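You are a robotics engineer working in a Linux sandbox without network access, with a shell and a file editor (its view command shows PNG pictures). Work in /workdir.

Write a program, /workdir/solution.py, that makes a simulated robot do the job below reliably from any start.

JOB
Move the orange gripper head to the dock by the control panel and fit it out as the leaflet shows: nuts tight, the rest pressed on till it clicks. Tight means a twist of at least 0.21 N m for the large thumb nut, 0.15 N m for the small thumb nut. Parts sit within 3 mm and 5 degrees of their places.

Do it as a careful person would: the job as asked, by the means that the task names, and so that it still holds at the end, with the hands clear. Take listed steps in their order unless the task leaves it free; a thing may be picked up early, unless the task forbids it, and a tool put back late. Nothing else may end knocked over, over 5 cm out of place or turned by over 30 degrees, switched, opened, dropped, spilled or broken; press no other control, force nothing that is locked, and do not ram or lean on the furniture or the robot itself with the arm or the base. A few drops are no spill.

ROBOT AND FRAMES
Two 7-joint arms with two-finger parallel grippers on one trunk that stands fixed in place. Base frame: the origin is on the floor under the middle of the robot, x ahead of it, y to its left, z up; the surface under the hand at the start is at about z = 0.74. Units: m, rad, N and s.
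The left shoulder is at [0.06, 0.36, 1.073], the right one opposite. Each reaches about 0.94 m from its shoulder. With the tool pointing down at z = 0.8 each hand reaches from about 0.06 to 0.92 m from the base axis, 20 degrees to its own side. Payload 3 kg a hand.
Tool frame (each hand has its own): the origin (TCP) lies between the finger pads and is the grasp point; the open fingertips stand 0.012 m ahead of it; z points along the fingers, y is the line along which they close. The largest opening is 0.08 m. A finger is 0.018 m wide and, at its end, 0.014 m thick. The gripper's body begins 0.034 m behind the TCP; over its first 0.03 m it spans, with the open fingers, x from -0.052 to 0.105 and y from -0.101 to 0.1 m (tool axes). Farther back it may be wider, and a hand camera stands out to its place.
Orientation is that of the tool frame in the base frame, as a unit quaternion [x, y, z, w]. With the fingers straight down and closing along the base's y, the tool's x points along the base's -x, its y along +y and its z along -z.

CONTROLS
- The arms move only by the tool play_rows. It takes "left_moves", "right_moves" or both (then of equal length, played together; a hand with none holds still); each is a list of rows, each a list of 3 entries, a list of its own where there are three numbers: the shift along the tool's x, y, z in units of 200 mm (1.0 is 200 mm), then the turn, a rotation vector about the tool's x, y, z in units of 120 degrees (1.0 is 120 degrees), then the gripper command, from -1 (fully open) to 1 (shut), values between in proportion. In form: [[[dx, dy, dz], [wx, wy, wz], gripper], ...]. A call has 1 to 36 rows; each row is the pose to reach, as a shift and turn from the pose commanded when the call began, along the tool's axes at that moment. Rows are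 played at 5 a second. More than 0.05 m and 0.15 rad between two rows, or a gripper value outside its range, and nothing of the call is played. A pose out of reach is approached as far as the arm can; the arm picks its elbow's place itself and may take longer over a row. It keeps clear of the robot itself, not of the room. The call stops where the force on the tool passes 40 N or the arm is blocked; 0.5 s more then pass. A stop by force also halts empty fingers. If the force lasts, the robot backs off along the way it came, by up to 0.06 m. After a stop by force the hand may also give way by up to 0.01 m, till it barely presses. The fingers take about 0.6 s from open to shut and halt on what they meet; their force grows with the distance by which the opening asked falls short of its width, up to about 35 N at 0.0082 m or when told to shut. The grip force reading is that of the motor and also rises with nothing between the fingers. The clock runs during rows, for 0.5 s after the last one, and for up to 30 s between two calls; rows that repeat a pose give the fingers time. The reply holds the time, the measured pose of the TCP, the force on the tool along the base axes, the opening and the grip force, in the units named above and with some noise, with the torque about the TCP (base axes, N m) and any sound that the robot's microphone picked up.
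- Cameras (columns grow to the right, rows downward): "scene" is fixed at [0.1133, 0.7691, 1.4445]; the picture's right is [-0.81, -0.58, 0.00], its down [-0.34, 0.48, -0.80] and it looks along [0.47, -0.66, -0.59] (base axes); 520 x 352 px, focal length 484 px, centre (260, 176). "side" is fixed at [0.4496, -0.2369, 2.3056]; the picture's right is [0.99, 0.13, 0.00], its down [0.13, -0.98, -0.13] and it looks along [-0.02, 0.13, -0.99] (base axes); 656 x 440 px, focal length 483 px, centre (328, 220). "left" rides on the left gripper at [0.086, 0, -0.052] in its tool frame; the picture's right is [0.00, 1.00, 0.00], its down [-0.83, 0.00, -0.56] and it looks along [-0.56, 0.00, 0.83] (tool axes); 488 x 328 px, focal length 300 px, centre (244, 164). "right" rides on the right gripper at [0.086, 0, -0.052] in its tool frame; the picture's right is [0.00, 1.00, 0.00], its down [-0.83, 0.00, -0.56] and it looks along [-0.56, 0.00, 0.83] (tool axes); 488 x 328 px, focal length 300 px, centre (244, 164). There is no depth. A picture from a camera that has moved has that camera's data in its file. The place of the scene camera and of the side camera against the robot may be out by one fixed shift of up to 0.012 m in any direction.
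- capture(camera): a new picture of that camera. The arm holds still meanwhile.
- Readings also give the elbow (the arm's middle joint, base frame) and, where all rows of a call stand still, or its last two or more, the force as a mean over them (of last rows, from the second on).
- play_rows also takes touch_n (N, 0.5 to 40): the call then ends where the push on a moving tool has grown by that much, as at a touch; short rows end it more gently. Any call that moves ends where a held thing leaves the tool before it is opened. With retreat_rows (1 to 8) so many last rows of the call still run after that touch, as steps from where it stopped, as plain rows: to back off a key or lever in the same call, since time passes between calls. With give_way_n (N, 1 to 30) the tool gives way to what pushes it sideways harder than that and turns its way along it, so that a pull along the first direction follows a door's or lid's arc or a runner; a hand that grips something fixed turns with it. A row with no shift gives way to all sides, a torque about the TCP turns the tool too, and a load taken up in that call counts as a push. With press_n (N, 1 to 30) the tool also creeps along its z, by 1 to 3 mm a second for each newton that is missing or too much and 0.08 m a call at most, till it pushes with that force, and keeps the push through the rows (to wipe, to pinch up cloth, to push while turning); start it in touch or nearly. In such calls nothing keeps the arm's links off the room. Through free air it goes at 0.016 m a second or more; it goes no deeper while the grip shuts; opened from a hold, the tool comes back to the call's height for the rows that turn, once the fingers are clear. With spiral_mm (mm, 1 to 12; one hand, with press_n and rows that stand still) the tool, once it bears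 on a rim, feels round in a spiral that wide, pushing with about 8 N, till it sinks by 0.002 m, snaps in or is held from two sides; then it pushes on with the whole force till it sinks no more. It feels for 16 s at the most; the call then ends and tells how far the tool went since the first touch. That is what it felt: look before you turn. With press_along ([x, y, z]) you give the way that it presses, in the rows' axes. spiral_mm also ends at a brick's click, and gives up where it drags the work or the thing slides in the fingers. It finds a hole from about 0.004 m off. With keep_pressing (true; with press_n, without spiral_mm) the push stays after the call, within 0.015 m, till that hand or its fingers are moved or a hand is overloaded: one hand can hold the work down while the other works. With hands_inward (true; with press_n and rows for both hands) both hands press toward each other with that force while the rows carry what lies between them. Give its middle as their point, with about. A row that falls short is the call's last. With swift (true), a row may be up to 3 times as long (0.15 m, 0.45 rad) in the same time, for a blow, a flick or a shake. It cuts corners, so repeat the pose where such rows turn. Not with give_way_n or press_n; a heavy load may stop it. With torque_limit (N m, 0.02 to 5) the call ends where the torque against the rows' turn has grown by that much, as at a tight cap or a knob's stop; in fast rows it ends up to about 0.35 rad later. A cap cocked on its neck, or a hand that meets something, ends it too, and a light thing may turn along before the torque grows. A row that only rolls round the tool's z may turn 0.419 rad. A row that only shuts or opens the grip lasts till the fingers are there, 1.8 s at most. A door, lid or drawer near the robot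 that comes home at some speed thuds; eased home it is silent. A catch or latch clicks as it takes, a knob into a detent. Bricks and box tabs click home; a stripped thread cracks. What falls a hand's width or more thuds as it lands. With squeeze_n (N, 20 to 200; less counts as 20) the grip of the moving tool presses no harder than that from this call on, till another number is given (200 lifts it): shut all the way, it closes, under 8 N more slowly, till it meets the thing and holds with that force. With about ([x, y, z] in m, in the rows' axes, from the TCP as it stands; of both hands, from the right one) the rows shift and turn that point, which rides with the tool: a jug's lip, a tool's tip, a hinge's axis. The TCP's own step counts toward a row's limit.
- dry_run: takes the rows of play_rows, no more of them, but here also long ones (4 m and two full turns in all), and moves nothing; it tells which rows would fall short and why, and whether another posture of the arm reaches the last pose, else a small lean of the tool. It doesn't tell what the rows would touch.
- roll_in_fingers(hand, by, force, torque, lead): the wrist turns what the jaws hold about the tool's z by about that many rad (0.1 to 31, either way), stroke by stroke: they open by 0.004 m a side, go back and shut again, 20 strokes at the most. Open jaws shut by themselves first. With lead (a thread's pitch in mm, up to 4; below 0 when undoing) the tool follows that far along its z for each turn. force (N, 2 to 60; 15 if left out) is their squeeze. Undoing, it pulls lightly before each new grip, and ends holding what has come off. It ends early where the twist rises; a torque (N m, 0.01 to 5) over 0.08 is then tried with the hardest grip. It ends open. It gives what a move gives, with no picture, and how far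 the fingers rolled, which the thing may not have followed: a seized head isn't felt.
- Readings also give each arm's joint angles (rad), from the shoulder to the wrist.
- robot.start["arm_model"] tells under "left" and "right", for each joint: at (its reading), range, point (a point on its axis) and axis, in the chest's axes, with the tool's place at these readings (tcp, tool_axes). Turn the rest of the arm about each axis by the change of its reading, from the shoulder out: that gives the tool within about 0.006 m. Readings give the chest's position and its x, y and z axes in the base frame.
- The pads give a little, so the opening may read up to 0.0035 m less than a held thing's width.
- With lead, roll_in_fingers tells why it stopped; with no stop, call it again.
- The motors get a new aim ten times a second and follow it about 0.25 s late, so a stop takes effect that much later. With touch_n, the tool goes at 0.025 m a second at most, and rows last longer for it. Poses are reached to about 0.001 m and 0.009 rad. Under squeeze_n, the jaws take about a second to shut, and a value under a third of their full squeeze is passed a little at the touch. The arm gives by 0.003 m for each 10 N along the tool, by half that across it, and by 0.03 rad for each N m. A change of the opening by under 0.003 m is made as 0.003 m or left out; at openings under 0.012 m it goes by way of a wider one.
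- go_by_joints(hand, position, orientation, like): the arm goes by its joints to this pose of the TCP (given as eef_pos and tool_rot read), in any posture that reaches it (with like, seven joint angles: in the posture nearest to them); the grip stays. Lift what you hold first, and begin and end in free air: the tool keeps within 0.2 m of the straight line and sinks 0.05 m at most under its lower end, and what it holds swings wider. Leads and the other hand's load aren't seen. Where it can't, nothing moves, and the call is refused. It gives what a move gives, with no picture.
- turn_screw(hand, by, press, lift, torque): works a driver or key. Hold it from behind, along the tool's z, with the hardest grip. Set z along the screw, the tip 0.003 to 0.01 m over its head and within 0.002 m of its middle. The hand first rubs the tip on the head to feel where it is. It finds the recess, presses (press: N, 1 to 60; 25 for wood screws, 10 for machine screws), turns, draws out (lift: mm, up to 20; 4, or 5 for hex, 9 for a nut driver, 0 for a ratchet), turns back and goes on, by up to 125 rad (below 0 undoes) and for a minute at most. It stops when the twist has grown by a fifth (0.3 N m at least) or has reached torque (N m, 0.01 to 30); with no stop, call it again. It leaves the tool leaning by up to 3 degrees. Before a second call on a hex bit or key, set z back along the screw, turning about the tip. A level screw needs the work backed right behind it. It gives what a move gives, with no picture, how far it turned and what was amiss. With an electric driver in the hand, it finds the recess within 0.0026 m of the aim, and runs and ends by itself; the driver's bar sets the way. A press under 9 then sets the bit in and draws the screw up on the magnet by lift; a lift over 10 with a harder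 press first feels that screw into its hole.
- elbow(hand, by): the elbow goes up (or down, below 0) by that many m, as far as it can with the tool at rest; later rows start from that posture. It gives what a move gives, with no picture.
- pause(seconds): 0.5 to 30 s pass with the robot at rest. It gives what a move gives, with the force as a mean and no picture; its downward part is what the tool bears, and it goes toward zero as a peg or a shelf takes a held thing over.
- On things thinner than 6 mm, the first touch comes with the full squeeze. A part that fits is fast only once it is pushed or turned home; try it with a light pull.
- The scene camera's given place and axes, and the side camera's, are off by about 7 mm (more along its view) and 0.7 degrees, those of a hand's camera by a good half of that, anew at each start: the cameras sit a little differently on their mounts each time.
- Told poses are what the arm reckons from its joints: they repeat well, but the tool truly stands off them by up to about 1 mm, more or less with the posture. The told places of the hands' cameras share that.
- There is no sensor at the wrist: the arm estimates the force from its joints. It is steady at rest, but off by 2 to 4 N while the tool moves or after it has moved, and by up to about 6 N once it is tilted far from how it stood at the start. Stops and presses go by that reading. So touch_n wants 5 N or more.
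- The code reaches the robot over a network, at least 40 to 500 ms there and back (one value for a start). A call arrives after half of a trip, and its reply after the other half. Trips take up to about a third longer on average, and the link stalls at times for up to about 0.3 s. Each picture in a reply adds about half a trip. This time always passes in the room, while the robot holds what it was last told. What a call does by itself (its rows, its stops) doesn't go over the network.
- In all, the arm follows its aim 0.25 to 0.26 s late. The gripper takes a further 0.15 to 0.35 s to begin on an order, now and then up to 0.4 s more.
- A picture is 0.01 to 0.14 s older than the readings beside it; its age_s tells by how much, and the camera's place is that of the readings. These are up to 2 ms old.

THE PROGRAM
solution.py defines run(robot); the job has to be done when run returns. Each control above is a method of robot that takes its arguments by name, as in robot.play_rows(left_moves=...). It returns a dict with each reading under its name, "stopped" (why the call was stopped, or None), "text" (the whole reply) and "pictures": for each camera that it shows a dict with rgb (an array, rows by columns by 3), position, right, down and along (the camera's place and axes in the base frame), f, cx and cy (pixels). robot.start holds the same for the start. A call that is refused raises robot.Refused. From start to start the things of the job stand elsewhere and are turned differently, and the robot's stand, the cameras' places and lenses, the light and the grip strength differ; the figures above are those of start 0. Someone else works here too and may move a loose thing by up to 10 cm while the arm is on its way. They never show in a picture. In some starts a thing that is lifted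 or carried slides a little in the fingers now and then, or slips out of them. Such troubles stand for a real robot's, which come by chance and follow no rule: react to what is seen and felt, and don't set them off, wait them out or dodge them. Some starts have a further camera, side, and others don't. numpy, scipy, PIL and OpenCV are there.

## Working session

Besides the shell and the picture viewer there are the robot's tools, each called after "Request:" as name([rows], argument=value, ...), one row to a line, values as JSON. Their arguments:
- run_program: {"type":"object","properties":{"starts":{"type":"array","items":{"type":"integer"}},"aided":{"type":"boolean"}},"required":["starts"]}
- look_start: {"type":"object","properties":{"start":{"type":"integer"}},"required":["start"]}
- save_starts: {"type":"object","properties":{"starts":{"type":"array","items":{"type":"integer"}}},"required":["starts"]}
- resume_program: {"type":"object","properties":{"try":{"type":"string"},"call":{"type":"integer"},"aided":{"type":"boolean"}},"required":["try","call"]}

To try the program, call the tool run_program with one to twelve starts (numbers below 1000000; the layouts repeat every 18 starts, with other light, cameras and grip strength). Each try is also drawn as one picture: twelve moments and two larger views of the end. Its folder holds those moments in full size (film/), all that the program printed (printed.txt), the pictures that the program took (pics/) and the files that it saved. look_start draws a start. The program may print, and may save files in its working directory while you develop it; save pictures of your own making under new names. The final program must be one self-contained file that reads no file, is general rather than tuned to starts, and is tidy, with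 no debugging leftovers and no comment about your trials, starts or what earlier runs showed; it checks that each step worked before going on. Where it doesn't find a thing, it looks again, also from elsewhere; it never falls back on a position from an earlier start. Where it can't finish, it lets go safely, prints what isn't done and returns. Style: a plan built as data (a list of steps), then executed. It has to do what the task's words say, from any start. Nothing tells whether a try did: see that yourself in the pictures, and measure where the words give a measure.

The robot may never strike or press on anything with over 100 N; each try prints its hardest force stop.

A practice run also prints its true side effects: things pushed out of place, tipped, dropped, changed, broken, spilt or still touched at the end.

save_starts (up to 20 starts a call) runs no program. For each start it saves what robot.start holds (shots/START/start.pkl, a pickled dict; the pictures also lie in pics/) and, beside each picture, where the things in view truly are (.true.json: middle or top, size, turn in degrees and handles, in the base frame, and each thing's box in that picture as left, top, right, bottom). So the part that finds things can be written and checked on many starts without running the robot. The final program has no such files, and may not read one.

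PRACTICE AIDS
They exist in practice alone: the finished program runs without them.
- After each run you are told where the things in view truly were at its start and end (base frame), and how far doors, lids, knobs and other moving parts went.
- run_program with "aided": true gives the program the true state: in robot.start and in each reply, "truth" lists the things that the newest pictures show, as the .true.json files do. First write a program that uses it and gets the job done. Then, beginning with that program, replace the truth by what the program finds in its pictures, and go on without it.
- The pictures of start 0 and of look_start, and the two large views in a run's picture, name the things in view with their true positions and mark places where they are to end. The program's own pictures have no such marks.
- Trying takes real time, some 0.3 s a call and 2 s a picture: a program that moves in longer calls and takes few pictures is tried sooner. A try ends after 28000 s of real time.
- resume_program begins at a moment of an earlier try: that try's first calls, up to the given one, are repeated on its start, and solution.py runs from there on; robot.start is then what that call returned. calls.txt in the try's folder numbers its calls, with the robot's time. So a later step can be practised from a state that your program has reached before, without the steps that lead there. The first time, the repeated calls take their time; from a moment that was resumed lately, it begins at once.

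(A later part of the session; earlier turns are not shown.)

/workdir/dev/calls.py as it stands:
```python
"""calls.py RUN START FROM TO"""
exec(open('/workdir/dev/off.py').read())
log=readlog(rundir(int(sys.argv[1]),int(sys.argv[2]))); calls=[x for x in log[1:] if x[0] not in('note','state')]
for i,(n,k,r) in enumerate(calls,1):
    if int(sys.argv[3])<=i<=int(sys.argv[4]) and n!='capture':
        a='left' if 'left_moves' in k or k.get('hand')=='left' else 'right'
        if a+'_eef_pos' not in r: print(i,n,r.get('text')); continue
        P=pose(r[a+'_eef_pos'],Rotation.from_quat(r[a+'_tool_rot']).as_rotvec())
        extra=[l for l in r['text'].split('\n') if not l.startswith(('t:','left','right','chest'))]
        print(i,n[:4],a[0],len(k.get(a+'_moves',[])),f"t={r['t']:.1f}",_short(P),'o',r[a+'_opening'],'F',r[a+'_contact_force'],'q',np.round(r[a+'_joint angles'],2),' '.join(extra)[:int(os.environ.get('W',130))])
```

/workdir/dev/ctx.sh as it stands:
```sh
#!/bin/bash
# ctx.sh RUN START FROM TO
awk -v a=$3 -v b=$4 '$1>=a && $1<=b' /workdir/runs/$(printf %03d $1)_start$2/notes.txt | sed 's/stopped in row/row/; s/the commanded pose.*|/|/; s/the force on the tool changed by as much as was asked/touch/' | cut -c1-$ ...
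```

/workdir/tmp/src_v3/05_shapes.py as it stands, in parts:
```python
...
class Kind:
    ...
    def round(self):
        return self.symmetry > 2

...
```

Request:
run_program(starts=[97,106,92,94,90,102,93,103], aided=true)

```text
start 97: the program ran to its end; ended at 1467 s after 703 calls; force stops 1, the hardest at 40 N; side effects: none; picture: runs/020_start97/film.png
truly, at the start (base frame, m): orange gripper head middle [0.566, 0.351, 0.792], turned -136.0 degrees; gripper finger middle [0.791, -0.146, 0.754], turned 177.0 degrees; gripper finger middle [0.739, -0.243, 0.754], turned 4.0 degrees; large thumb nut middle [0.573, -0.066, 0.75], turned 135.0 degrees; large thumb nut middle [0.474, -0.11, 0.75], turned -97.0 degrees; small thumb nut middle [0.776, 0.005, 0.749], turned 47.0 degrees; small thumb nut middle [0.71, -0.047, 0.749], turned 109.0 degrees; yellow part pusher middle [0.643, 0.037, 0.76], turned 176.0 degrees; black finger tip middle [0.621, -0.077, 0.757], turned -53.0 degrees; black finger tip middle [0.729, -0.173, 0.757], turned 39.0 degrees; black finger tip middle [0.543, 0.077, 0.757], turned 20.0 degrees; black finger tip middle [0.828, 0.04, 0.757], turned 114.0 degrees; blue air coupling middle [0.856, -0.212, 0.757], turned 122.0 degrees; blue air coupling middle [0.727, -0.12, 0.757], turned -97.0 degrees
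truly, at the end (base frame, m): orange gripper head middle [0.68, 0.139, 0.803], turned -90.0 degrees; gripper finger middle [0.68, 0.184, 0.835], turned 90.0 degrees; gripper finger middle [0.68, 0.096, 0.835], turned -90.0 degrees; large thumb nut middle [0.748, 0.14, 0.778], turned -12.0 degrees; large thumb nut middle [0.612, 0.14, 0.778], turned -33.0 degrees; small thumb nut middle [0.68, 0.197, 0.844], turned 135.0 degrees; small thumb nut middle [0.68, 0.081, 0.844], turned 82.0 degrees; yellow part pusher middle [0.68, 0.139, 0.835], turned 160.0 degrees; black finger tip middle [0.65, 0.113, 0.852], turned 36.0 degrees; black finger tip middle [0.711, 0.167, 0.852], turned 11.0 degrees; black finger tip middle [0.71, 0.113, 0.852], turned -27.0 degrees; black finger tip middle [0.651, 0.167, 0.852], turned -179.0 degrees; blue air coupling middle [0.68, 0.232, 0.807], turned 136.0 degrees; blue air coupling middle [0.68, 0.046, 0.807], turned -69.0 degrees
593 t=1280 trouble the hand met something
599 t=1292 trouble the black finger tip could not be got at
703 t=1467 end

start 106: the program ran to its end; ended at 1612 s after 633 calls; force stops 0; side effects: none; picture: runs/020_start106/film.png
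truly, at the start (base frame, m): orange gripper head middle [0.757, 0.476, 0.794], turned -85.0 degrees; gripper finger middle [0.716, -0.011, 0.754], turned -140.0 degrees; gripper finger middle [0.721, -0.197, 0.754], turned 86.0 degrees; large thumb nut middle [0.54, -0.075, 0.75], turned -118.0 degrees; large thumb nut middle [0.61, -0.188, 0.75], turned -9.0 degrees; small thumb nut middle [0.52, 0.065, 0.749], turned -68.0 degrees; small thumb nut middle [0.663, -0.118, 0.749], turned -10.0 degrees; yellow part pusher middle [0.798, 0.101, 0.76], turned 57.0 degrees; black finger tip middle [0.59, -0.263, 0.757], turned 154.0 degrees; black finger tip middle [0.532, -0.198, 0.757], turned -176.0 degrees; black finger tip middle [0.536, -0.291, 0.757], turned -167.0 degrees; black finger tip middle [0.623, -0.071, 0.757], turned 146.0 degrees; blue air coupling middle [0.591, -0.016, 0.757], turned 30.0 degrees; blue air coupling middle [0.517, -0.158, 0.757], turned 140.0 degrees; leaflet middle [0.988, 0.476, 0.873], turned -99.0 degrees
truly, at the end (base frame, m): orange gripper head middle [0.681, 0.14, 0.803], turned -90.0 degrees; gripper finger middle [0.681, 0.095, 0.835], turned -91.0 degrees; gripper finger middle [0.68, 0.184, 0.835], turned 90.0 degrees; large thumb nut middle [0.612, 0.14, 0.778], turned -55.0 degrees; large thumb nut middle [0.748, 0.14, 0.778], turned -129.0 degrees; small thumb nut middle [0.68, 0.082, 0.844], turned -97.0 degrees; small thumb nut middle [0.681, 0.198, 0.844], turned -8.0 degrees; yellow part pusher middle [0.681, 0.14, 0.835], turned 117.0 degrees; black finger tip middle [0.651, 0.113, 0.852], turned 143.0 degrees; black finger tip middle [0.65, 0.167, 0.852], turned -85.0 degrees; black finger tip middle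 [0.71, 0.167, 0.852], turned -62.0 degrees; black finger tip middle [0.711, 0.112, 0.852], turned 175.0 degrees; blue air coupling middle [0.68, 0.047, 0.807], turned 45.0 degrees; blue air coupling middle [0.681, 0.233, 0.807], turned 139.0 degrees
633 t=1612 end

start 92: the program ran to its end; ended at 1489 s after 625 calls; force stops 0; side effects: none; picture: runs/020_start92/film.png
truly, at the start (base frame, m): orange gripper head middle [0.515, 0.368, 0.793], turned 29.0 degrees; gripper finger middle [0.757, -0.306, 0.754], turned -2.0 degrees; gripper finger middle [0.61, -0.345, 0.754], turned 143.0 degrees; large thumb nut middle [0.436, -0.068, 0.75], turned -62.0 degrees; large thumb nut middle [0.59, -0.228, 0.75], turned -109.0 degrees; small thumb nut middle [0.737, 0.014, 0.749], turned 36.0 degrees; small thumb nut middle [0.583, -0.031, 0.749], turned -42.0 degrees; yellow part pusher middle [0.463, 0.187, 0.76], turned 72.0 degrees; black finger tip middle [0.764, -0.07, 0.757], turned -33.0 degrees; black finger tip middle [0.628, -0.075, 0.757], turned 129.0 degrees; black finger tip middle [0.806, -0.177, 0.757], turned 21.0 degrees; black finger tip middle [0.665, -0.083, 0.757], turned -177.0 degrees; blue air coupling middle [0.521, -0.304, 0.757], turned 105.0 degrees; blue air coupling middle [0.621, -0.132, 0.757], turned 72.0 degrees; leaflet middle [0.926, 0.435, 0.873], turned -103.0 degrees; notebook middle [0.95, -0.2, 0.746], turned -82.0 degrees
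truly, at the end (base frame, m): orange gripper head middle [0.63, 0.14, 0.803], turned 90.0 degrees; gripper finger middle [0.63, 0.185, 0.835], turned 90.0 degrees; gripper finger middle [0.63, 0.097, 0.835], turned -90.0 degrees; large thumb nut middle [0.562, 0.14, 0.778], turned -1.0 degrees; large thumb nut middle [0.698, 0.14, 0.778], turned 149.0 degrees; small thumb nut middle [0.63, 0.198, 0.844], turned -78.0 degrees; small thumb nut middle [0.63, 0.082, 0.844], turned 20.0 degrees; yellow part pusher middle [0.63, 0.14, 0.835], turned 56.0 degrees; black finger tip middle [0.6, 0.168, 0.852], turned 72.0 degrees; black finger tip middle [0.66, 0.114, 0.852], turned 159.0 degrees; black finger tip middle [0.66, 0.168, 0.852], turned 22.0 degrees; black finger tip middle [0.6, 0.114, 0.852], turned 169.0 degrees; blue air coupling middle [0.63, 0.047, 0.807], turned 150.0 degrees; blue air coupling middle [0.631, 0.233, 0.807], turned 73.0 degrees
625 t=1489 end

start 94: the program ran to its end; ended at 1371 s after 600 calls; force stops 0; side effects: none; picture: runs/020_start94/film.png
truly, at the start (base frame, m): orange gripper head middle [0.638, 0.252, 0.792], turned 7.0 degrees; gripper finger middle [0.588, -0.271, 0.754], turned 46.0 degrees; gripper finger middle [0.6, -0.424, 0.754], turned 132.0 degrees; large thumb nut middle [0.412, -0.156, 0.75], turned -63.0 degrees; large thumb nut middle [0.388, -0.219, 0.75], turned 33.0 degrees; small thumb nut middle [0.584, -0.083, 0.749], turned 134.0 degrees; small thumb nut middle [0.505, -0.159, 0.749], turned -89.0 degrees; yellow part pusher middle [0.701, 0.078, 0.76], turned -121.0 degrees; black finger tip middle [0.422, -0.362, 0.757], turned -106.0 degrees; black finger tip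 middle [0.663, -0.275, 0.757], turned 110.0 degrees; black finger tip middle [0.692, -0.375, 0.757], turned 27.0 degrees; black finger tip middle [0.42, 0.043, 0.757], turned 121.0 degrees; blue air coupling middle [0.465, -0.223, 0.757], turned -146.0 degrees; blue air coupling middle [0.68, -0.111, 0.757], turned -45.0 degrees; leaflet middle [0.882, 0.383, 0.873], turned -90.0 degrees
truly, at the end (base frame, m): orange gripper head middle [0.58, 0.04, 0.803], turned -90.0 degrees; gripper finger middle [0.58, 0.084, 0.835], turned 92.0 degrees; gripper finger middle [0.581, -0.004, 0.835], turned -90.0 degrees; large thumb nut middle [0.648, 0.04, 0.778], turned -161.0 degrees; large thumb nut middle [0.512, 0.04, 0.778], turned 109.0 degrees; small thumb nut middle [0.581, -0.018, 0.844], turned 111.0 degrees; small thumb nut middle [0.58, 0.098, 0.844], turned -103.0 degrees; yellow part pusher middle [0.58, 0.04, 0.835], turned 180.0 degrees; black finger tip middle [0.61, 0.068, 0.852], turned -103.0 degrees; black finger tip middle [0.55, 0.066, 0.852], turned -174.0 degrees; black finger tip middle [0.55, 0.013, 0.852], turned 28.0 degrees; black finger tip middle [0.611, 0.013, 0.852], turned 123.0 degrees; blue air coupling middle [0.579, 0.133, 0.807], turned -132.0 degrees; blue air coupling middle [0.581, -0.053, 0.807], turned 30.0 degrees
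308 t=752 trouble there is no room to grip the gripper finger
600 t=1371 end

start 90: the program ran to its end; ended at 1664 s after 717 calls; force stops 0; side effects: none; picture: runs/020_start90/film.png
truly, at the start (base frame, m): orange gripper head middle [0.412, 0.198, 0.795], turned 31.0 degrees; gripper finger middle [0.629, -0.243, 0.754], turned 71.0 degrees; gripper finger middle [0.563, -0.459, 0.754], turned 64.0 degrees; large thumb nut middle [0.33, -0.229, 0.75], turned 118.0 degrees; large thumb nut middle [0.381, -0.331, 0.75], turned 168.0 degrees; small thumb nut middle [0.528, -0.267, 0.749], turned 7.0 degrees; small thumb nut middle [0.463, -0.372, 0.749], turned 95.0 degrees; yellow part pusher middle [0.375, -0.004, 0.76], turned 165.0 degrees; black finger tip middle [0.463, -0.507, 0.757], turned -161.0 degrees; black finger tip middle [0.443, -0.265, 0.757], turned 82.0 degrees; black finger tip middle [0.404, -0.122, 0.757], turned 124.0 degrees; black finger tip middle [0.56, -0.558, 0.757], turned -89.0 degrees; blue air coupling middle [0.636, -0.438, 0.757], turned 41.0 degrees; blue air coupling middle [0.793, -0.269, 0.757], turned 155.0 degrees
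truly, at the end (base frame, m): orange gripper head middle [0.53, -0.06, 0.803], turned 91.0 degrees; gripper finger middle [0.53, -0.104, 0.835], turned -89.0 degrees; gripper finger middle [0.529, -0.016, 0.835], turned 91.0 degrees; large thumb nut middle [0.462, -0.06, 0.778], turned -165.0 degrees; large thumb nut middle [0.598, -0.06, 0.778], turned 70.0 degrees; small thumb nut middle [0.53, -0.118, 0.844], turned 11.0 degrees; small thumb nut middle [0.529, -0.002, 0.844], turned 112.0 degrees; yellow part pusher middle [0.53, -0.06, 0.835], turned -179.0 degrees; black finger tip middle [0.56, -0.086, 0.852], turned -56.0 degrees; black finger tip middle [0.499, -0.033, 0.853], turned 155.0 degrees; black finger tip middle [0.559, -0.033, 0.852], turned 153.0 degrees; black finger tip middle [0.5, -0.087, 0.852], turned -44.0 degrees; blue air coupling middle [0.531, -0.153, 0.807], turned 102.0 degrees; blue air coupling middle [0.529, 0.033, 0.807], turned 168.0 degrees
415 t=1001 trouble the small thumb nut does not sit in the fingers as it should
618 t=1445 trouble the blue air coupling is not between the fingers
644 t=1504 trouble the blue air coupling is not between the fingers
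666 t=1554 trouble the blue air coupling is not between the fingers
717 t=1664 end

start 102: the program ran to its end; ended at 1533 s after 710 calls; force stops 0; side effects: none; picture: runs/020_start102/film.png
truly, at the start (base frame, m): orange gripper head middle [0.574, 0.343, 0.793], turned -115.0 degrees; gripper finger middle [0.586, -0.207, 0.754], turned 80.0 degrees; gripper finger middle [0.724, -0.514, 0.754], turned -129.0 degrees; large thumb nut middle [0.414, -0.041, 0.75], turned -110.0 degrees; large thumb nut middle [0.586, -0.287, 0.75], turned 48.0 degrees; small thumb nut middle [0.475, -0.204, 0.749], turned -143.0 degrees; small thumb nut middle [0.409, -0.21, 0.749], turned -30.0 degrees; yellow part pusher middle [0.545, 0.085, 0.76], turned 16.0 degrees; black finger tip middle [0.659, -0.319, 0.757], turned 174.0 degrees; black finger tip middle [0.627, -0.419, 0.757], turned -27.0 degrees; black finger tip middle [0.73, -0.355, 0.757], turned -65.0 degrees; black finger tip middle [0.399, -0.461, 0.757], turned 129.0 degrees; blue air coupling middle [0.76, -0.292, 0.757], turned 177.0 degrees; blue air coupling middle [0.542, -0.439, 0.757], turned 21.0 degrees
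truly, at the end (base frame, m): orange gripper head middle [0.581, -0.059, 0.803], turned -90.0 degrees; gripper finger middle [0.58, -0.016, 0.835], turned 91.0 degrees; gripper finger middle [0.581, -0.103, 0.835], turned -90.0 degrees; large thumb nut middle [0.648, -0.06, 0.778], turned -85.0 degrees; large thumb nut middle [0.512, -0.06, 0.778], turned -39.0 degrees; small thumb nut middle [0.581, -0.001, 0.844], turned -155.0 degrees; small thumb nut middle [0.581, -0.117, 0.844], turned -32.0 degrees; yellow part pusher middle [0.581, -0.059, 0.835], turned 1.0 degrees; black finger tip middle [0.611, -0.086, 0.852], turned -97.0 degrees; black finger tip middle [0.551, -0.033, 0.852], turned 61.0 degrees; black finger tip middle [0.551, -0.086, 0.852], turned 10.0 degrees; black finger tip middle [0.611, -0.032, 0.852], turned 147.0 degrees; blue air coupling middle [0.581, 0.034, 0.807], turned -16.0 degrees; blue air coupling middle [0.581, -0.152, 0.807], turned 79.0 degrees
303 t=685 trouble there is no room to put the gripper finger down
321 t=714 trouble the hand was stopped on its way
365 t=795 trouble the hand was stopped on its way
391 t=836 trouble the hand was stopped on its way
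502 t=1109 trouble the small thumb nut is not between the fingers
710 t=1532 end

start 93: the program ran to its end; ended at 1421 s after 625 calls; force stops 0; side effects: none; picture: runs/020_start93/film.png
truly, at the start (base frame, m): orange gripper head middle [0.466, 0.522, 0.794], turned 63.0 degrees; gripper finger middle [0.594, -0.067, 0.754], turned -9.0 degrees; gripper finger middle [0.422, -0.07, 0.754], turned -73.0 degrees; large thumb nut middle [0.331, 0.004, 0.75], turned -1.0 degrees; large thumb nut middle [0.397, -0.163, 0.75], turned 119.0 degrees; small thumb nut middle [0.457, -0.005, 0.749], turned -100.0 degrees; small thumb nut middle [0.531, -0.137, 0.749], turned -160.0 degrees; yellow part pusher middle [0.412, 0.256, 0.76], turned 28.0 degrees; black finger tip middle [0.375, -0.265, 0.757], turned -125.0 degrees; black finger tip middle [0.327, -0.24, 0.757], turned 21.0 degrees; black finger tip middle [0.487, -0.328, 0.757], turned 104.0 degrees; black finger tip middle [0.537, -0.253, 0.757], turned -64.0 degrees; blue air coupling middle [0.621, -0.211, 0.757], turned 61.0 degrees; blue air coupling middle [0.628, 0.063, 0.757], turned 141.0 degrees; leaflet middle [0.801, 0.457, 0.873], turned -91.0 degrees
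truly, at the end (base frame, m): orange gripper head middle [0.481, 0.14, 0.803], turned -90.0 degrees; gripper finger middle [0.481, 0.184, 0.835], turned 90.0 degrees; gripper finger middle [0.481, 0.096, 0.835], turned -90.0 degrees; large thumb nut middle [0.548, 0.14, 0.778], turned 49.0 degrees; large thumb nut middle [0.412, 0.14, 0.778], turned -163.0 degrees; small thumb nut middle [0.481, 0.082, 0.844], turned -129.0 degrees; small thumb nut middle [0.481, 0.198, 0.844], turned -175.0 degrees; yellow part pusher middle [0.481, 0.14, 0.835], turned -47.0 degrees; black finger tip middle [0.511, 0.167, 0.852], turned -50.0 degrees; black finger tip middle [0.51, 0.113, 0.852], turned 82.0 degrees; black finger tip middle [0.45, 0.113, 0.852], turned 105.0 degrees; black finger tip middle [0.451, 0.166, 0.852], turned 11.0 degrees; blue air coupling middle [0.481, 0.047, 0.807], turned 133.0 degrees; blue air coupling middle [0.481, 0.233, 0.807], turned 49.0 degrees
80 t=132 trouble the large thumb nut is not between the fingers
625 t=1421 end

start 103: the program ran to its end; ended at 1408 s after 595 calls; force stops 1, the hardest at 40 N; side effects: none; picture: runs/020_start103/film.png
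truly, at the start (base frame, m): orange gripper head middle [0.649, 0.198, 0.794], turned -94.0 degrees; gripper finger middle [0.685, -0.481, 0.754], turned 8.0 degrees; gripper finger middle [0.648, -0.367, 0.754], turned 161.0 degrees; large thumb nut middle [0.418, -0.255, 0.75], turned 139.0 degrees; large thumb nut middle [0.45, -0.341, 0.75], turned -64.0 degrees; small thumb nut middle [0.554, -0.134, 0.749], turned -37.0 degrees; small thumb nut middle [0.46, -0.2, 0.749], turned -97.0 degrees; yellow part pusher middle [0.415, -0.034, 0.76], turned 169.0 degrees; black finger tip middle [0.635, -0.184, 0.757], turned -112.0 degrees; black finger tip middle [0.537, -0.503, 0.757], turned -69.0 degrees; black finger tip middle [0.585, -0.248, 0.757], turned -101.0 degrees; black finger tip middle [0.415, -0.429, 0.757], turned -51.0 degrees; blue air coupling middle [0.611, -0.136, 0.757], turned 170.0 degrees; blue air coupling middle [0.524, -0.389, 0.757], turned 141.0 degrees
truly, at the end (base frame, m): orange gripper head middle [0.581, -0.01, 0.803], turned -90.0 degrees; gripper finger middle [0.581, 0.034, 0.835], turned 90.0 degrees; gripper finger middle [0.581, -0.054, 0.835], turned -90.0 degrees; large thumb nut middle [0.512, -0.01, 0.778], turned 49.0 degrees; large thumb nut middle [0.648, -0.01, 0.778], turned 46.0 degrees; small thumb nut middle [0.581, -0.068, 0.844], turned -99.0 degrees; small thumb nut middle [0.581, 0.048, 0.844], turned -98.0 degrees; yellow part pusher middle [0.581, -0.01, 0.835], turned 169.0 degrees; black finger tip middle [0.611, -0.038, 0.852], turned 173.0 degrees; black finger tip middle [0.611, 0.017, 0.852], turned -55.0 degrees; black finger tip middle [0.551, -0.037, 0.852], turned -71.0 degrees; black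 finger tip middle [0.551, 0.017, 0.852], turned 27.0 degrees; blue air coupling middle [0.581, 0.084, 0.807], turned 168.0 degrees; blue air coupling middle [0.581, -0.103, 0.807], turned -172.0 degrees
595 t=1407 end
```

```bash
cd /workdir; W=210 dev/ctx.sh 20 97 575 625 | grep -v identify; echo; grep -n "40 N\|force on the tool pass" runs/020_start103/notes.txt | cut -c1-250; grep -h twists runs/020*/notes.txt runs/018*/notes.txt | sed 's/.*twists: //' | python3 -c "
import sys,re,numpy as np
o=[]
for l in sys.stdin:
    a,b=[np.array(eval(x)) for x in re.findall(r'\[.*?\]',l)]; o.append(round(np.convolve(b,np.ones(4)/4,'valid').max()-a[3:].mean(),2))
print(np.array(o))"
```

```text
575 t=1252 gripped: kind=black finger tip held=[-0.4 -0.1 27.1 y-90.1 t0.5] opening=0.015
577 t=1258 in hand: kind=black finger tip change=[0.0002, -0.0004, -0.0001] share=0.906 held=[-0.4 -0.1 27.1 y-90.1 t0.5] seen=[710.9 167.6 857.6 y-44.6 t0.1]
577 t=1258 base: kind=gripper finger was=[680.8 184.6 821.1 y90.1 t0.0] seen=[680.4 183.7 821.1 y90.9 t0.0] share=0.954
    581 play_rows: row 3 (left hand): touch; | 
581 t=1262 lowered: kind=black finger tip tool=[710.8 168.0 862.3 y-134.2 t0.5] at=[710.5 167.3 873.7 y-134.4 t0.4] seat=[710.7 167.2 835.1 y90.9 t0.0]
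    582 play_rows: row 2 (left hand): it sank and bears again, or is held from two sides; | snap
582 t=1265 pressed: z=0.835 at=[710.2 165.9 834.4 y-44.2 t0.7] heard=snap
585 t=1268 seated: kind=black finger tip was=[710.7 167.2 835.1 y90.9 t0.0] seen=[711.1 166.8 834.9 y90.9 t0.1] share=0.906
585 t=1268 relay: kind=black finger tip arm=left cost=5.721 at=[828.2 39.6 740.0 y-0.0 t0.0] to=[610.0 -30.0 740.0 y-0.0 t0.0]
587 t=1272 hover: kind=black finger tip was=[828.2 39.6 740.0 y-0.0 t0.0] seen=(([827.8 39.7 740.0 y-0.0 t0.0] 0.868))
    589 play_rows: row 18 (left hand): touch; | 
590 t=1277 close: kind=black finger tip was=[827.8 39.7 740.0 y-0.0 t0.0] seen=[827.2 39.6 740.0 y-0.0 t0.0] share=0.831
    593 play_rows: row 1 (left hand): the arm was blocked (forearm on something outside); | 
593 t=1280 trouble: what=the hand met something
593 t=1280 relay: kind=black finger tip arm=left cost=5.667 at=[827.8 39.7 740.0 y-0.0 t0.0] to=[610.0 -30.0 740.0 y-0.0 t0.0]
595 t=1284 hover: kind=black finger tip was=[827.8 39.7 740.0 y-0.0 t0.0] seen=(([828.1 39.8 740.0 y0.0 t0.0] 0.873))
    597 play_rows: row 18 (left hand): the force on the tool passed its limit at 40 N (the readings are from after the | 
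599 t=1292 trouble: what=the black finger tip could not be got at
609 t=1306 examined: kind=black finger tip near=[0.8281, 0.0398, 0.755] seen=[828.0 39.8 740.0 y67.3 t0.0] up=1.000 score=0.760
609 t=1306 relay: kind=black finger tip arm=left cost=6.750 at=[828.0 39.8 740.0 y67.3 t0.0] to=[610.0 -30.0 740.0 y-0.0 t0.0]
611 t=1310 hover: kind=black finger tip was=[828.0 39.8 740.0 y67.3 t0.0] seen=()
611 t=1310 tracked: kind=black finger tip seen=[826.6 40.5 740.0 y67.3 t0.0] share=1.000
614 t=1315 close: kind=black finger tip was=[826.6 40.5 740.0 y67.3 t0.0] seen=[827.6 40.4 740.0 y67.3 t0.0] share=1.000
618 t=1319 gripped: kind=black finger tip held=[4.9 0.0 26.8 y-58.3 t20.0] opening=0.014
620 t=1324 in hand: kind=black finger tip change=[0.0002, 0.0004, 0.0004] share=1.000 held=[4.9 0.0 26.8 y-58.3 t20.0] seen=[610.4 -28.5 786.4 y59.7 t0.2]
622 t=1328 put: kind=black finger tip tool=[605.3 -30.4 766.5 y0.2 t19.9] at=[605.2 -30.1 766.3 y-0.0 t20.0] joints=[0.93, 0.798, -0.302, 1.894, -0.075, 0.211, 0.817]
624 t=1330 move: kind=black finger tip arm=left cost=0.594 at=[610.0 -29.7 740.0 y-0.0 t0.0] to=[650.8 167.6 835.1 y90.1 t0.0]

19:    90 play_rows: stopped in row 2 (left hand): the force on the tool passed its limit at 40 N (the readings are from after the  | 
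[0.36 0.44 0.21 0.24 0.51 0.59 0.31 0.23 0.44 0.35 0.2  0.22 0.44 0.53
 0.18 0.22 0.44 0.29 0.22 0.18 0.43 0.48 0.34 0.29 0.44 0.4  0.22 0.23
 0.29 0.47 0.24 0.18 0.57 0.61 0.36 0.45 0.36 0.35 0.2  0.38 0.32 0.46
 0.36 0.4  0.3  0.42 0.23 0.25]
```

```bash
cd /workdir; grep twists runs/020*/notes.txt | sed 's/runs.020_start//; s/.notes.txt//; s/twists: //; s/0\././g; s/, / /g' | cut -c1-170; W=250 python3 dev/calls.py 20 97 586 598 | cut -c1-260;  W=250 python3 dev/calls.py 20 103 84 93 | cut -c1-360; W=200 dev/ctx.sh 20 103 76 96
```

```text
102:169 t=365 idle=[-.01 .0 -.02 .06 .05 .0] readings=[.31 .33 .44 .51 .27 .34 .38 .25 .15 .15 .1 .06]
102:273 t=641 idle=[-.06 -.12 .05 .01 .04 .01] readings=[.21 .26 .17 .01 -.03 .26 .37 .43 .54 .37 .37 .58]
102:491 t=1089 idle=[.1 .22 .13 .02 -.04 -.02] readings=[.2 .12 .19 .06 .21 .23 .24 .1 .1 .26 .01 -.02]
102:575 t=1294 idle=[.1 -.01 .03 -.02 -.06 .01] readings=[.2 .19 .31 .16 .12 .16 .19 .1 .12 .12 .07 .04]
103:192 t=463 idle=[.1 .14 .13 .12 .14 .14] readings=[.52 .45 .57 .73 .67 .59 .43 .25 .33 .27 -.01 .13]
103:288 t=729 idle=[.13 .15 .11 .07 .06 .14] readings=[.42 .67 .64 .61 .71 .7 .7 .59 .48 .48 .4 .34]
103:388 t=979 idle=[-.04 -.11 -.01 .01 -.05 -.03] readings=[.13 .07 .13 .27 .27 .29 .33 .26 .09 -.02 .22 -.02]
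103:454 t=1160 idle=[-.05 .0 -.12 -.08 -.13 .08] readings=[-.03 .0 .07 .01 .02 .14 .12 .12 .15 .1 .19 .31]
106:192 t=489 idle=[.0 -.13 -.09 -.09 -.16 -.15] readings=[.05 .03 -.06 -.17 -.26 .13 .2 .23 .41 .36 .18 .27]
106:293 t=778 idle=[-.06 -.07 -.07 -.05 -.06 -.03] readings=[.36 .22 .27 .38 .16 .12 .16 .24 .23 .08 -.04 -.15]
106:405 t=1075 idle=[-.12 -.09 -.12 -.1 -.13 -.1] readings=[.1 .1 .05 .01 .04 -.06 .01 .11 .17 .01 .03 .14]
106:466 t=1259 idle=[-.11 -.01 .02 -.02 -.09 -.16] readings=[.01 .07 -.07 -.06 -.03 .08 .08 .11 .04 .19 .17 .09]
90:182 t=415 idle=[-.09 -.1 -.03 -.04 -.06 -.07] readings=[.33 .34 .33 .44 .41 .33 .27 .26 .15 .13 .17 .0]
90:282 t=675 idle=[-.16 -.08 -.04 -.11 -.14 -.12] readings=[-.08 .05 .24 .33 .25 .4 .43 .42 .36 .19 .28 .1]
90:403 t=983 idle=[.11 .04 .0 .09 .13 .05] readings=[.29 .37 .31 .09 .22 .37 .25 .18 .15 .17 .3 .31]
90:486 t=1197 idle=[.15 .09 .06 .02 .06 .04] readings=[.21 .26 .29 .26 .24 .21 .23 .18 .1 .14 .06 -.02]
92:160 t=377 idle=[-.04 -.02 -.03 -.13 -.08 -.07] readings=[.06 .02 .17 .08 .07 -.16 -.25 .21 .17 .31 .33 .58]
92:291 t=720 idle=[-.08 -.08 .02 .02 .01 .0] readings=[.08 -.03 -.06 -.06 -.07 .12 .22 .14 .19 .33 .33 .34]
92:408 t=1006 idle=[-.15 -.16 -.14 -.12 -.11 -.02] readings=[.07 .14 .07 .17 .14 .07 .15 .13 .06 .2 .14 .07]
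92:469 t=1185 idle=[-.02 -.08 -.02 .14 .07 .04] readings=[-.04 .04 .09 .15 .14 .07 .04 .19 .33 .29 .16 .26]
93:200 t=471 idle=[.02 -.03 -.04 .05 .06 .02] readings=[.27 .43 .46 .41 .61 .33 .38 .44 .28 .28 .26 .18]
93:313 t=754 idle=[.08 .1 -.02 .0 .03 .1] readings=[.45 .44 .6 .51 .52 .48 .43 .39 .39 .28 .2 .15]
93:410 t=973 idle=[-.04 .08 .07 .12 .09 .05] readings=[.3 .21 .43 .36 .31 .5 .46 .41 .32 .31 .28 .2]
93:473 t=1146 idle=[.14 .13 .18 .06 .11 .06] readings=[.24 .22 .13 .15 .18 .25 .32 .29 .38 .34 .34 .4]
94:190 t=430 idle=[.09 .06 .06 .0 .03 .03] readings=[.26 .38 .47 .55 .44 .33 .22 .24 .15 .12 .06 .02]
94:301 t=739 idle=[.09 .11 .05 .08 .04 .01] readings=[.32 .38 .52 .43 .45 .31 .25 .25 .12 .09 .03 .01]
94:399 t=962 idle=[.11 .12 .11 .05 .02 .08] readings=[.17 .16 .21 .2 .22 .29 .32 .19 .28 .2 .34 .27]
94:462 t=1130 idle=[.13 .13 .1 .08 .08 .06] readings=[.34 .35 .31 .23 .24 .23 .15 .07 .08 .2 .22 .32]
97:180 t=363 idle=[.12 .12 .17 .1 .08 .04] readings=[.24 .39 .4 .4 .28 .16 .25 .21 .17 .05 .24 .53]
97:294 t=661 idle=[.13 .11 .07 .02 .07 .04] readings=[.37 .4 .41 .55 .64 .37 .49 .5 .44 .28 .16 .14]
97:413 t=921 idle=[-.02 .01 .04 .07 .09 .07] readings=[.32 .38 .31 .26 .21 .18 .14 .08 .02 .1 .18 .18]
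97:492 t=1118 idle=[.14 .07 .09 .13 .16 .13] readings=[.07 .2 .23 .28 .31 .27 .38 .31 .28 .25 .27 .21]
586 play l 14 t=1272.0 [783.9 39.7 848.8 y179.9 t28.7] o 0.0321 F [-0.6, -0.2, -1.0] q [ 0.38  0.88  0.04  1.46 -0.6   0.4  -2.23] 
588 play l 1 t=1272.9 [784.0 39.8 847.5 y179.9 t28.7] o 0.0321 F [-1.0, 0.1, -2.4] q [ 0.38  0.88  0.04  1.46 -0.6   0.4  -2.23] 
589 play l 18 t=1277.4 [825.4 38.7 769.6 y179.9 t28.2] o 0.0321 F [-5.2, 0.3, -0.1] q [ 0.35  1.18  0.07  1.11 -0.57  0.44 -2.31] stopped in row 18 (left hand): the force on the tool changed by as much as was asked; the commanded pose now lies on the row's lin
591 play l 1 t=1278.3 [825.3 39.1 769.3 y-179.7 t28.8] o 0.0323 F [-5.9, -0.5, -0.2] q [ 0.36  1.18  0.06  1.12 -0.57  0.43 -2.29] the left forearm leant on something, up to 7 N
592 play l 1 t=1279.1 [825.8 39.5 768.7 y-179.9 t28.4] o 0.0321 F [-9.6, 0.6, 2.0] q [ 0.36  1.19  0.06  1.1  -0.57  0.44 -2.3 ] the left forearm leant on something, up to 5 N
593 play l 1 t=1280.2 [825.9 39.5 768.6 y-180.0 t28.7] o 0.0321 F [-5.2, 3.1, -4.1] q [ 0.36  1.19  0.06  1.11 -0.58  0.44 -2.3 ] the left forearm leant on something, up to 44 N hardest press of base, trunk or arm so far: 43 N stops so far: 1 stopped in row 1 
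594 play l 14 t=1284.1 [784.1 40.3 847.2 y179.9 t28.6] o 0.0321 F [-0.8, 0.0, -0.9] q [ 0.35  0.88  0.08  1.46 -0.64  0.4  -2.22] the left forearm leant on something, up to 16 N hardest press of base, trunk or arm so far: 43 N stops so far: 1
596 play l 1 t=1285.1 [784.5 39.3 847.8 y179.9 t29.0] o 0.0321 F [-1.0, 0.5, -0.8] q [ 0.36  0.88  0.07  1.46 -0.64  0.4  -2.21] hardest press of base, trunk or arm so far: 43 N stops so far: 1
597 play l 18 t=1289.4 [824.9 39.6 771.0 y-179.7 t28.4] o 0.0321 F [-2.4, -1.5, -0.2] q [ 0.34  1.18  0.09  1.12 -0.61  0.45 -2.28] hardest press of base, trunk or arm so far: 43 N stops so far: 2, the hardest at 40 N stopped in row 18 (left hand): the force o
598 play l 1 t=1290.2 [824.8 39.6 771.0 y-179.7 t28.4] o 0.0321 F [-2.4, -1.6, -0.2] q [ 0.34  1.18  0.09  1.12 -0.61  0.45 -2.28] hardest press of base, trunk or arm so far: 43 N stops so far: 2, the hardest at 40 N
85 play l 1 t=157.7 [580.6 -9.9 833.0 y-89.7 t0.6] o 0.0558 F [-0.6, 0.3, -4.9] q [ 0.39  0.61  0.24  1.86 -0.2   0.69 -0.82] 
86 play l 1 t=158.8 [580.8 -8.9 833.5 y-89.6 t0.9] o 0.0558 F [-0.1, 0.1, -3.8] q [ 0.39  0.62  0.24  1.85 -0.2   0.71 -0.83] 
87 play l 1 t=159.8 [580.5 -9.6 833.9 y-90.1 t0.1] o 0.0558 F [0.0, 0.4, -5.2] q [ 0.4   0.61  0.23  1.86 -0.21  0.69 -0.82] 
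88 play l 1 t=160.8 [580.1 -9.8 832.7 y-90.2 t1.0] o 0.0558 F [1.2, 1.0, -6.1] q [ 0.39  0.62  0.24  1.85 -0.2   0.71 -0.83] 
89 play l 7 t=162.1 [581.0 -10.2 830.5 y-90.2 t1.0] o 0.0558 F [0.3, 1.1, -5.6] q [ 0.39  0.62  0.24  1.85 -0.2   0.7  -0.83] stopped in row 3 (left hand): the force on the tool changed by as much as was asked; the commanded pose now lies on the row's line, as far along as the tool got
90 play l 2 t=174.6 [580.5 -9.1 809.8 y-90.2 t0.3] o 0.0558 F [0.2, 0.6, -5.1] q [ 0.4   0.66  0.23  1.86 -0.23  0.64 -0.81] the left tool went since the first touch: [-0.0002, 0.0011, -0.0004] stops so far: 1, the hardest at 40 N stopped in row 2 (left hand): the force on the tool passed its limit at 40 N (the readings are from after the stop); the commande
91 play l 1 t=176.1 [580.8 -9.4 809.8 y-90.2 t0.3] o 0.0659 F [0.3, 0.8, -0.5] q [ 0.4   0.66  0.23  1.86 -0.23  0.65 -0.81] stops so far: 1, the hardest at 40 N
92 play l 6 t=178.1 [580.8 -9.9 909.7 y-90.2 t0.3] o 0.0659 F [-0.3, 1.5, -1.0] q [ 0.36  0.48  0.28  1.87 -0.17  0.82 -0.85] stops so far: 1, the hardest at 40 N
77 t=144 close: kind=orange gripper head was=[642.8 200.0 751.7 y86.7 t7.2] seen=[642.6 199.5 751.5 y86.5 t7.3] share=0.854
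82 t=150 gripped: kind=orange gripper head held=[0.3 0.2 49.2 y179.9 t0.4] opening=0.056
84 t=156 in hand: kind=orange gripper head change=[-0.0006, 0.0001, -0.0003] share=0.841 held=[0.3 0.2 49.2 y179.9 t0.4] seen=[579.8 -9.7 789.4 y90.1 t0.3]
    89 play_rows: row 3 (left hand): touch; | 
89 t=162 lowered: kind=orange gripper head tool=[580.7 -9.7 809.5 y-90.0 t0.5] at=[581.0 -10.2 830.5 y-90.2 t1.0] seat=[579.9 -9.4 760.0 y90.2 t0.0]
    90 play_rows: row 2 (left hand): the force on the tool passed its limit at 40 N (the readings are from after the  | 
90 t=175 pressed: z=0.760 at=[580.2 -8.9 760.3 y90.0 t0.6] heard=
93 t=178 seated: kind=orange gripper head was=[579.9 -9.4 760.0 y90.2 t0.0] seen=[579.6 -9.0 760.4 y90.1 t0.3] share=0.927
93 t=178 move: kind=large thumb nut arm=right cost=0.544 at=[417.7 -255.9 740.0 y0.0 t0.0] to=[511.6 -9.2 768.0 y90.1 t0.0]
96 t=187 hover: kind=large thumb nut was=[417.7 -255.9 740.0 y0.0 t0.0] seen=(([418.4 -256.3 740.0 y0.0 t0.0] 0.960))
```

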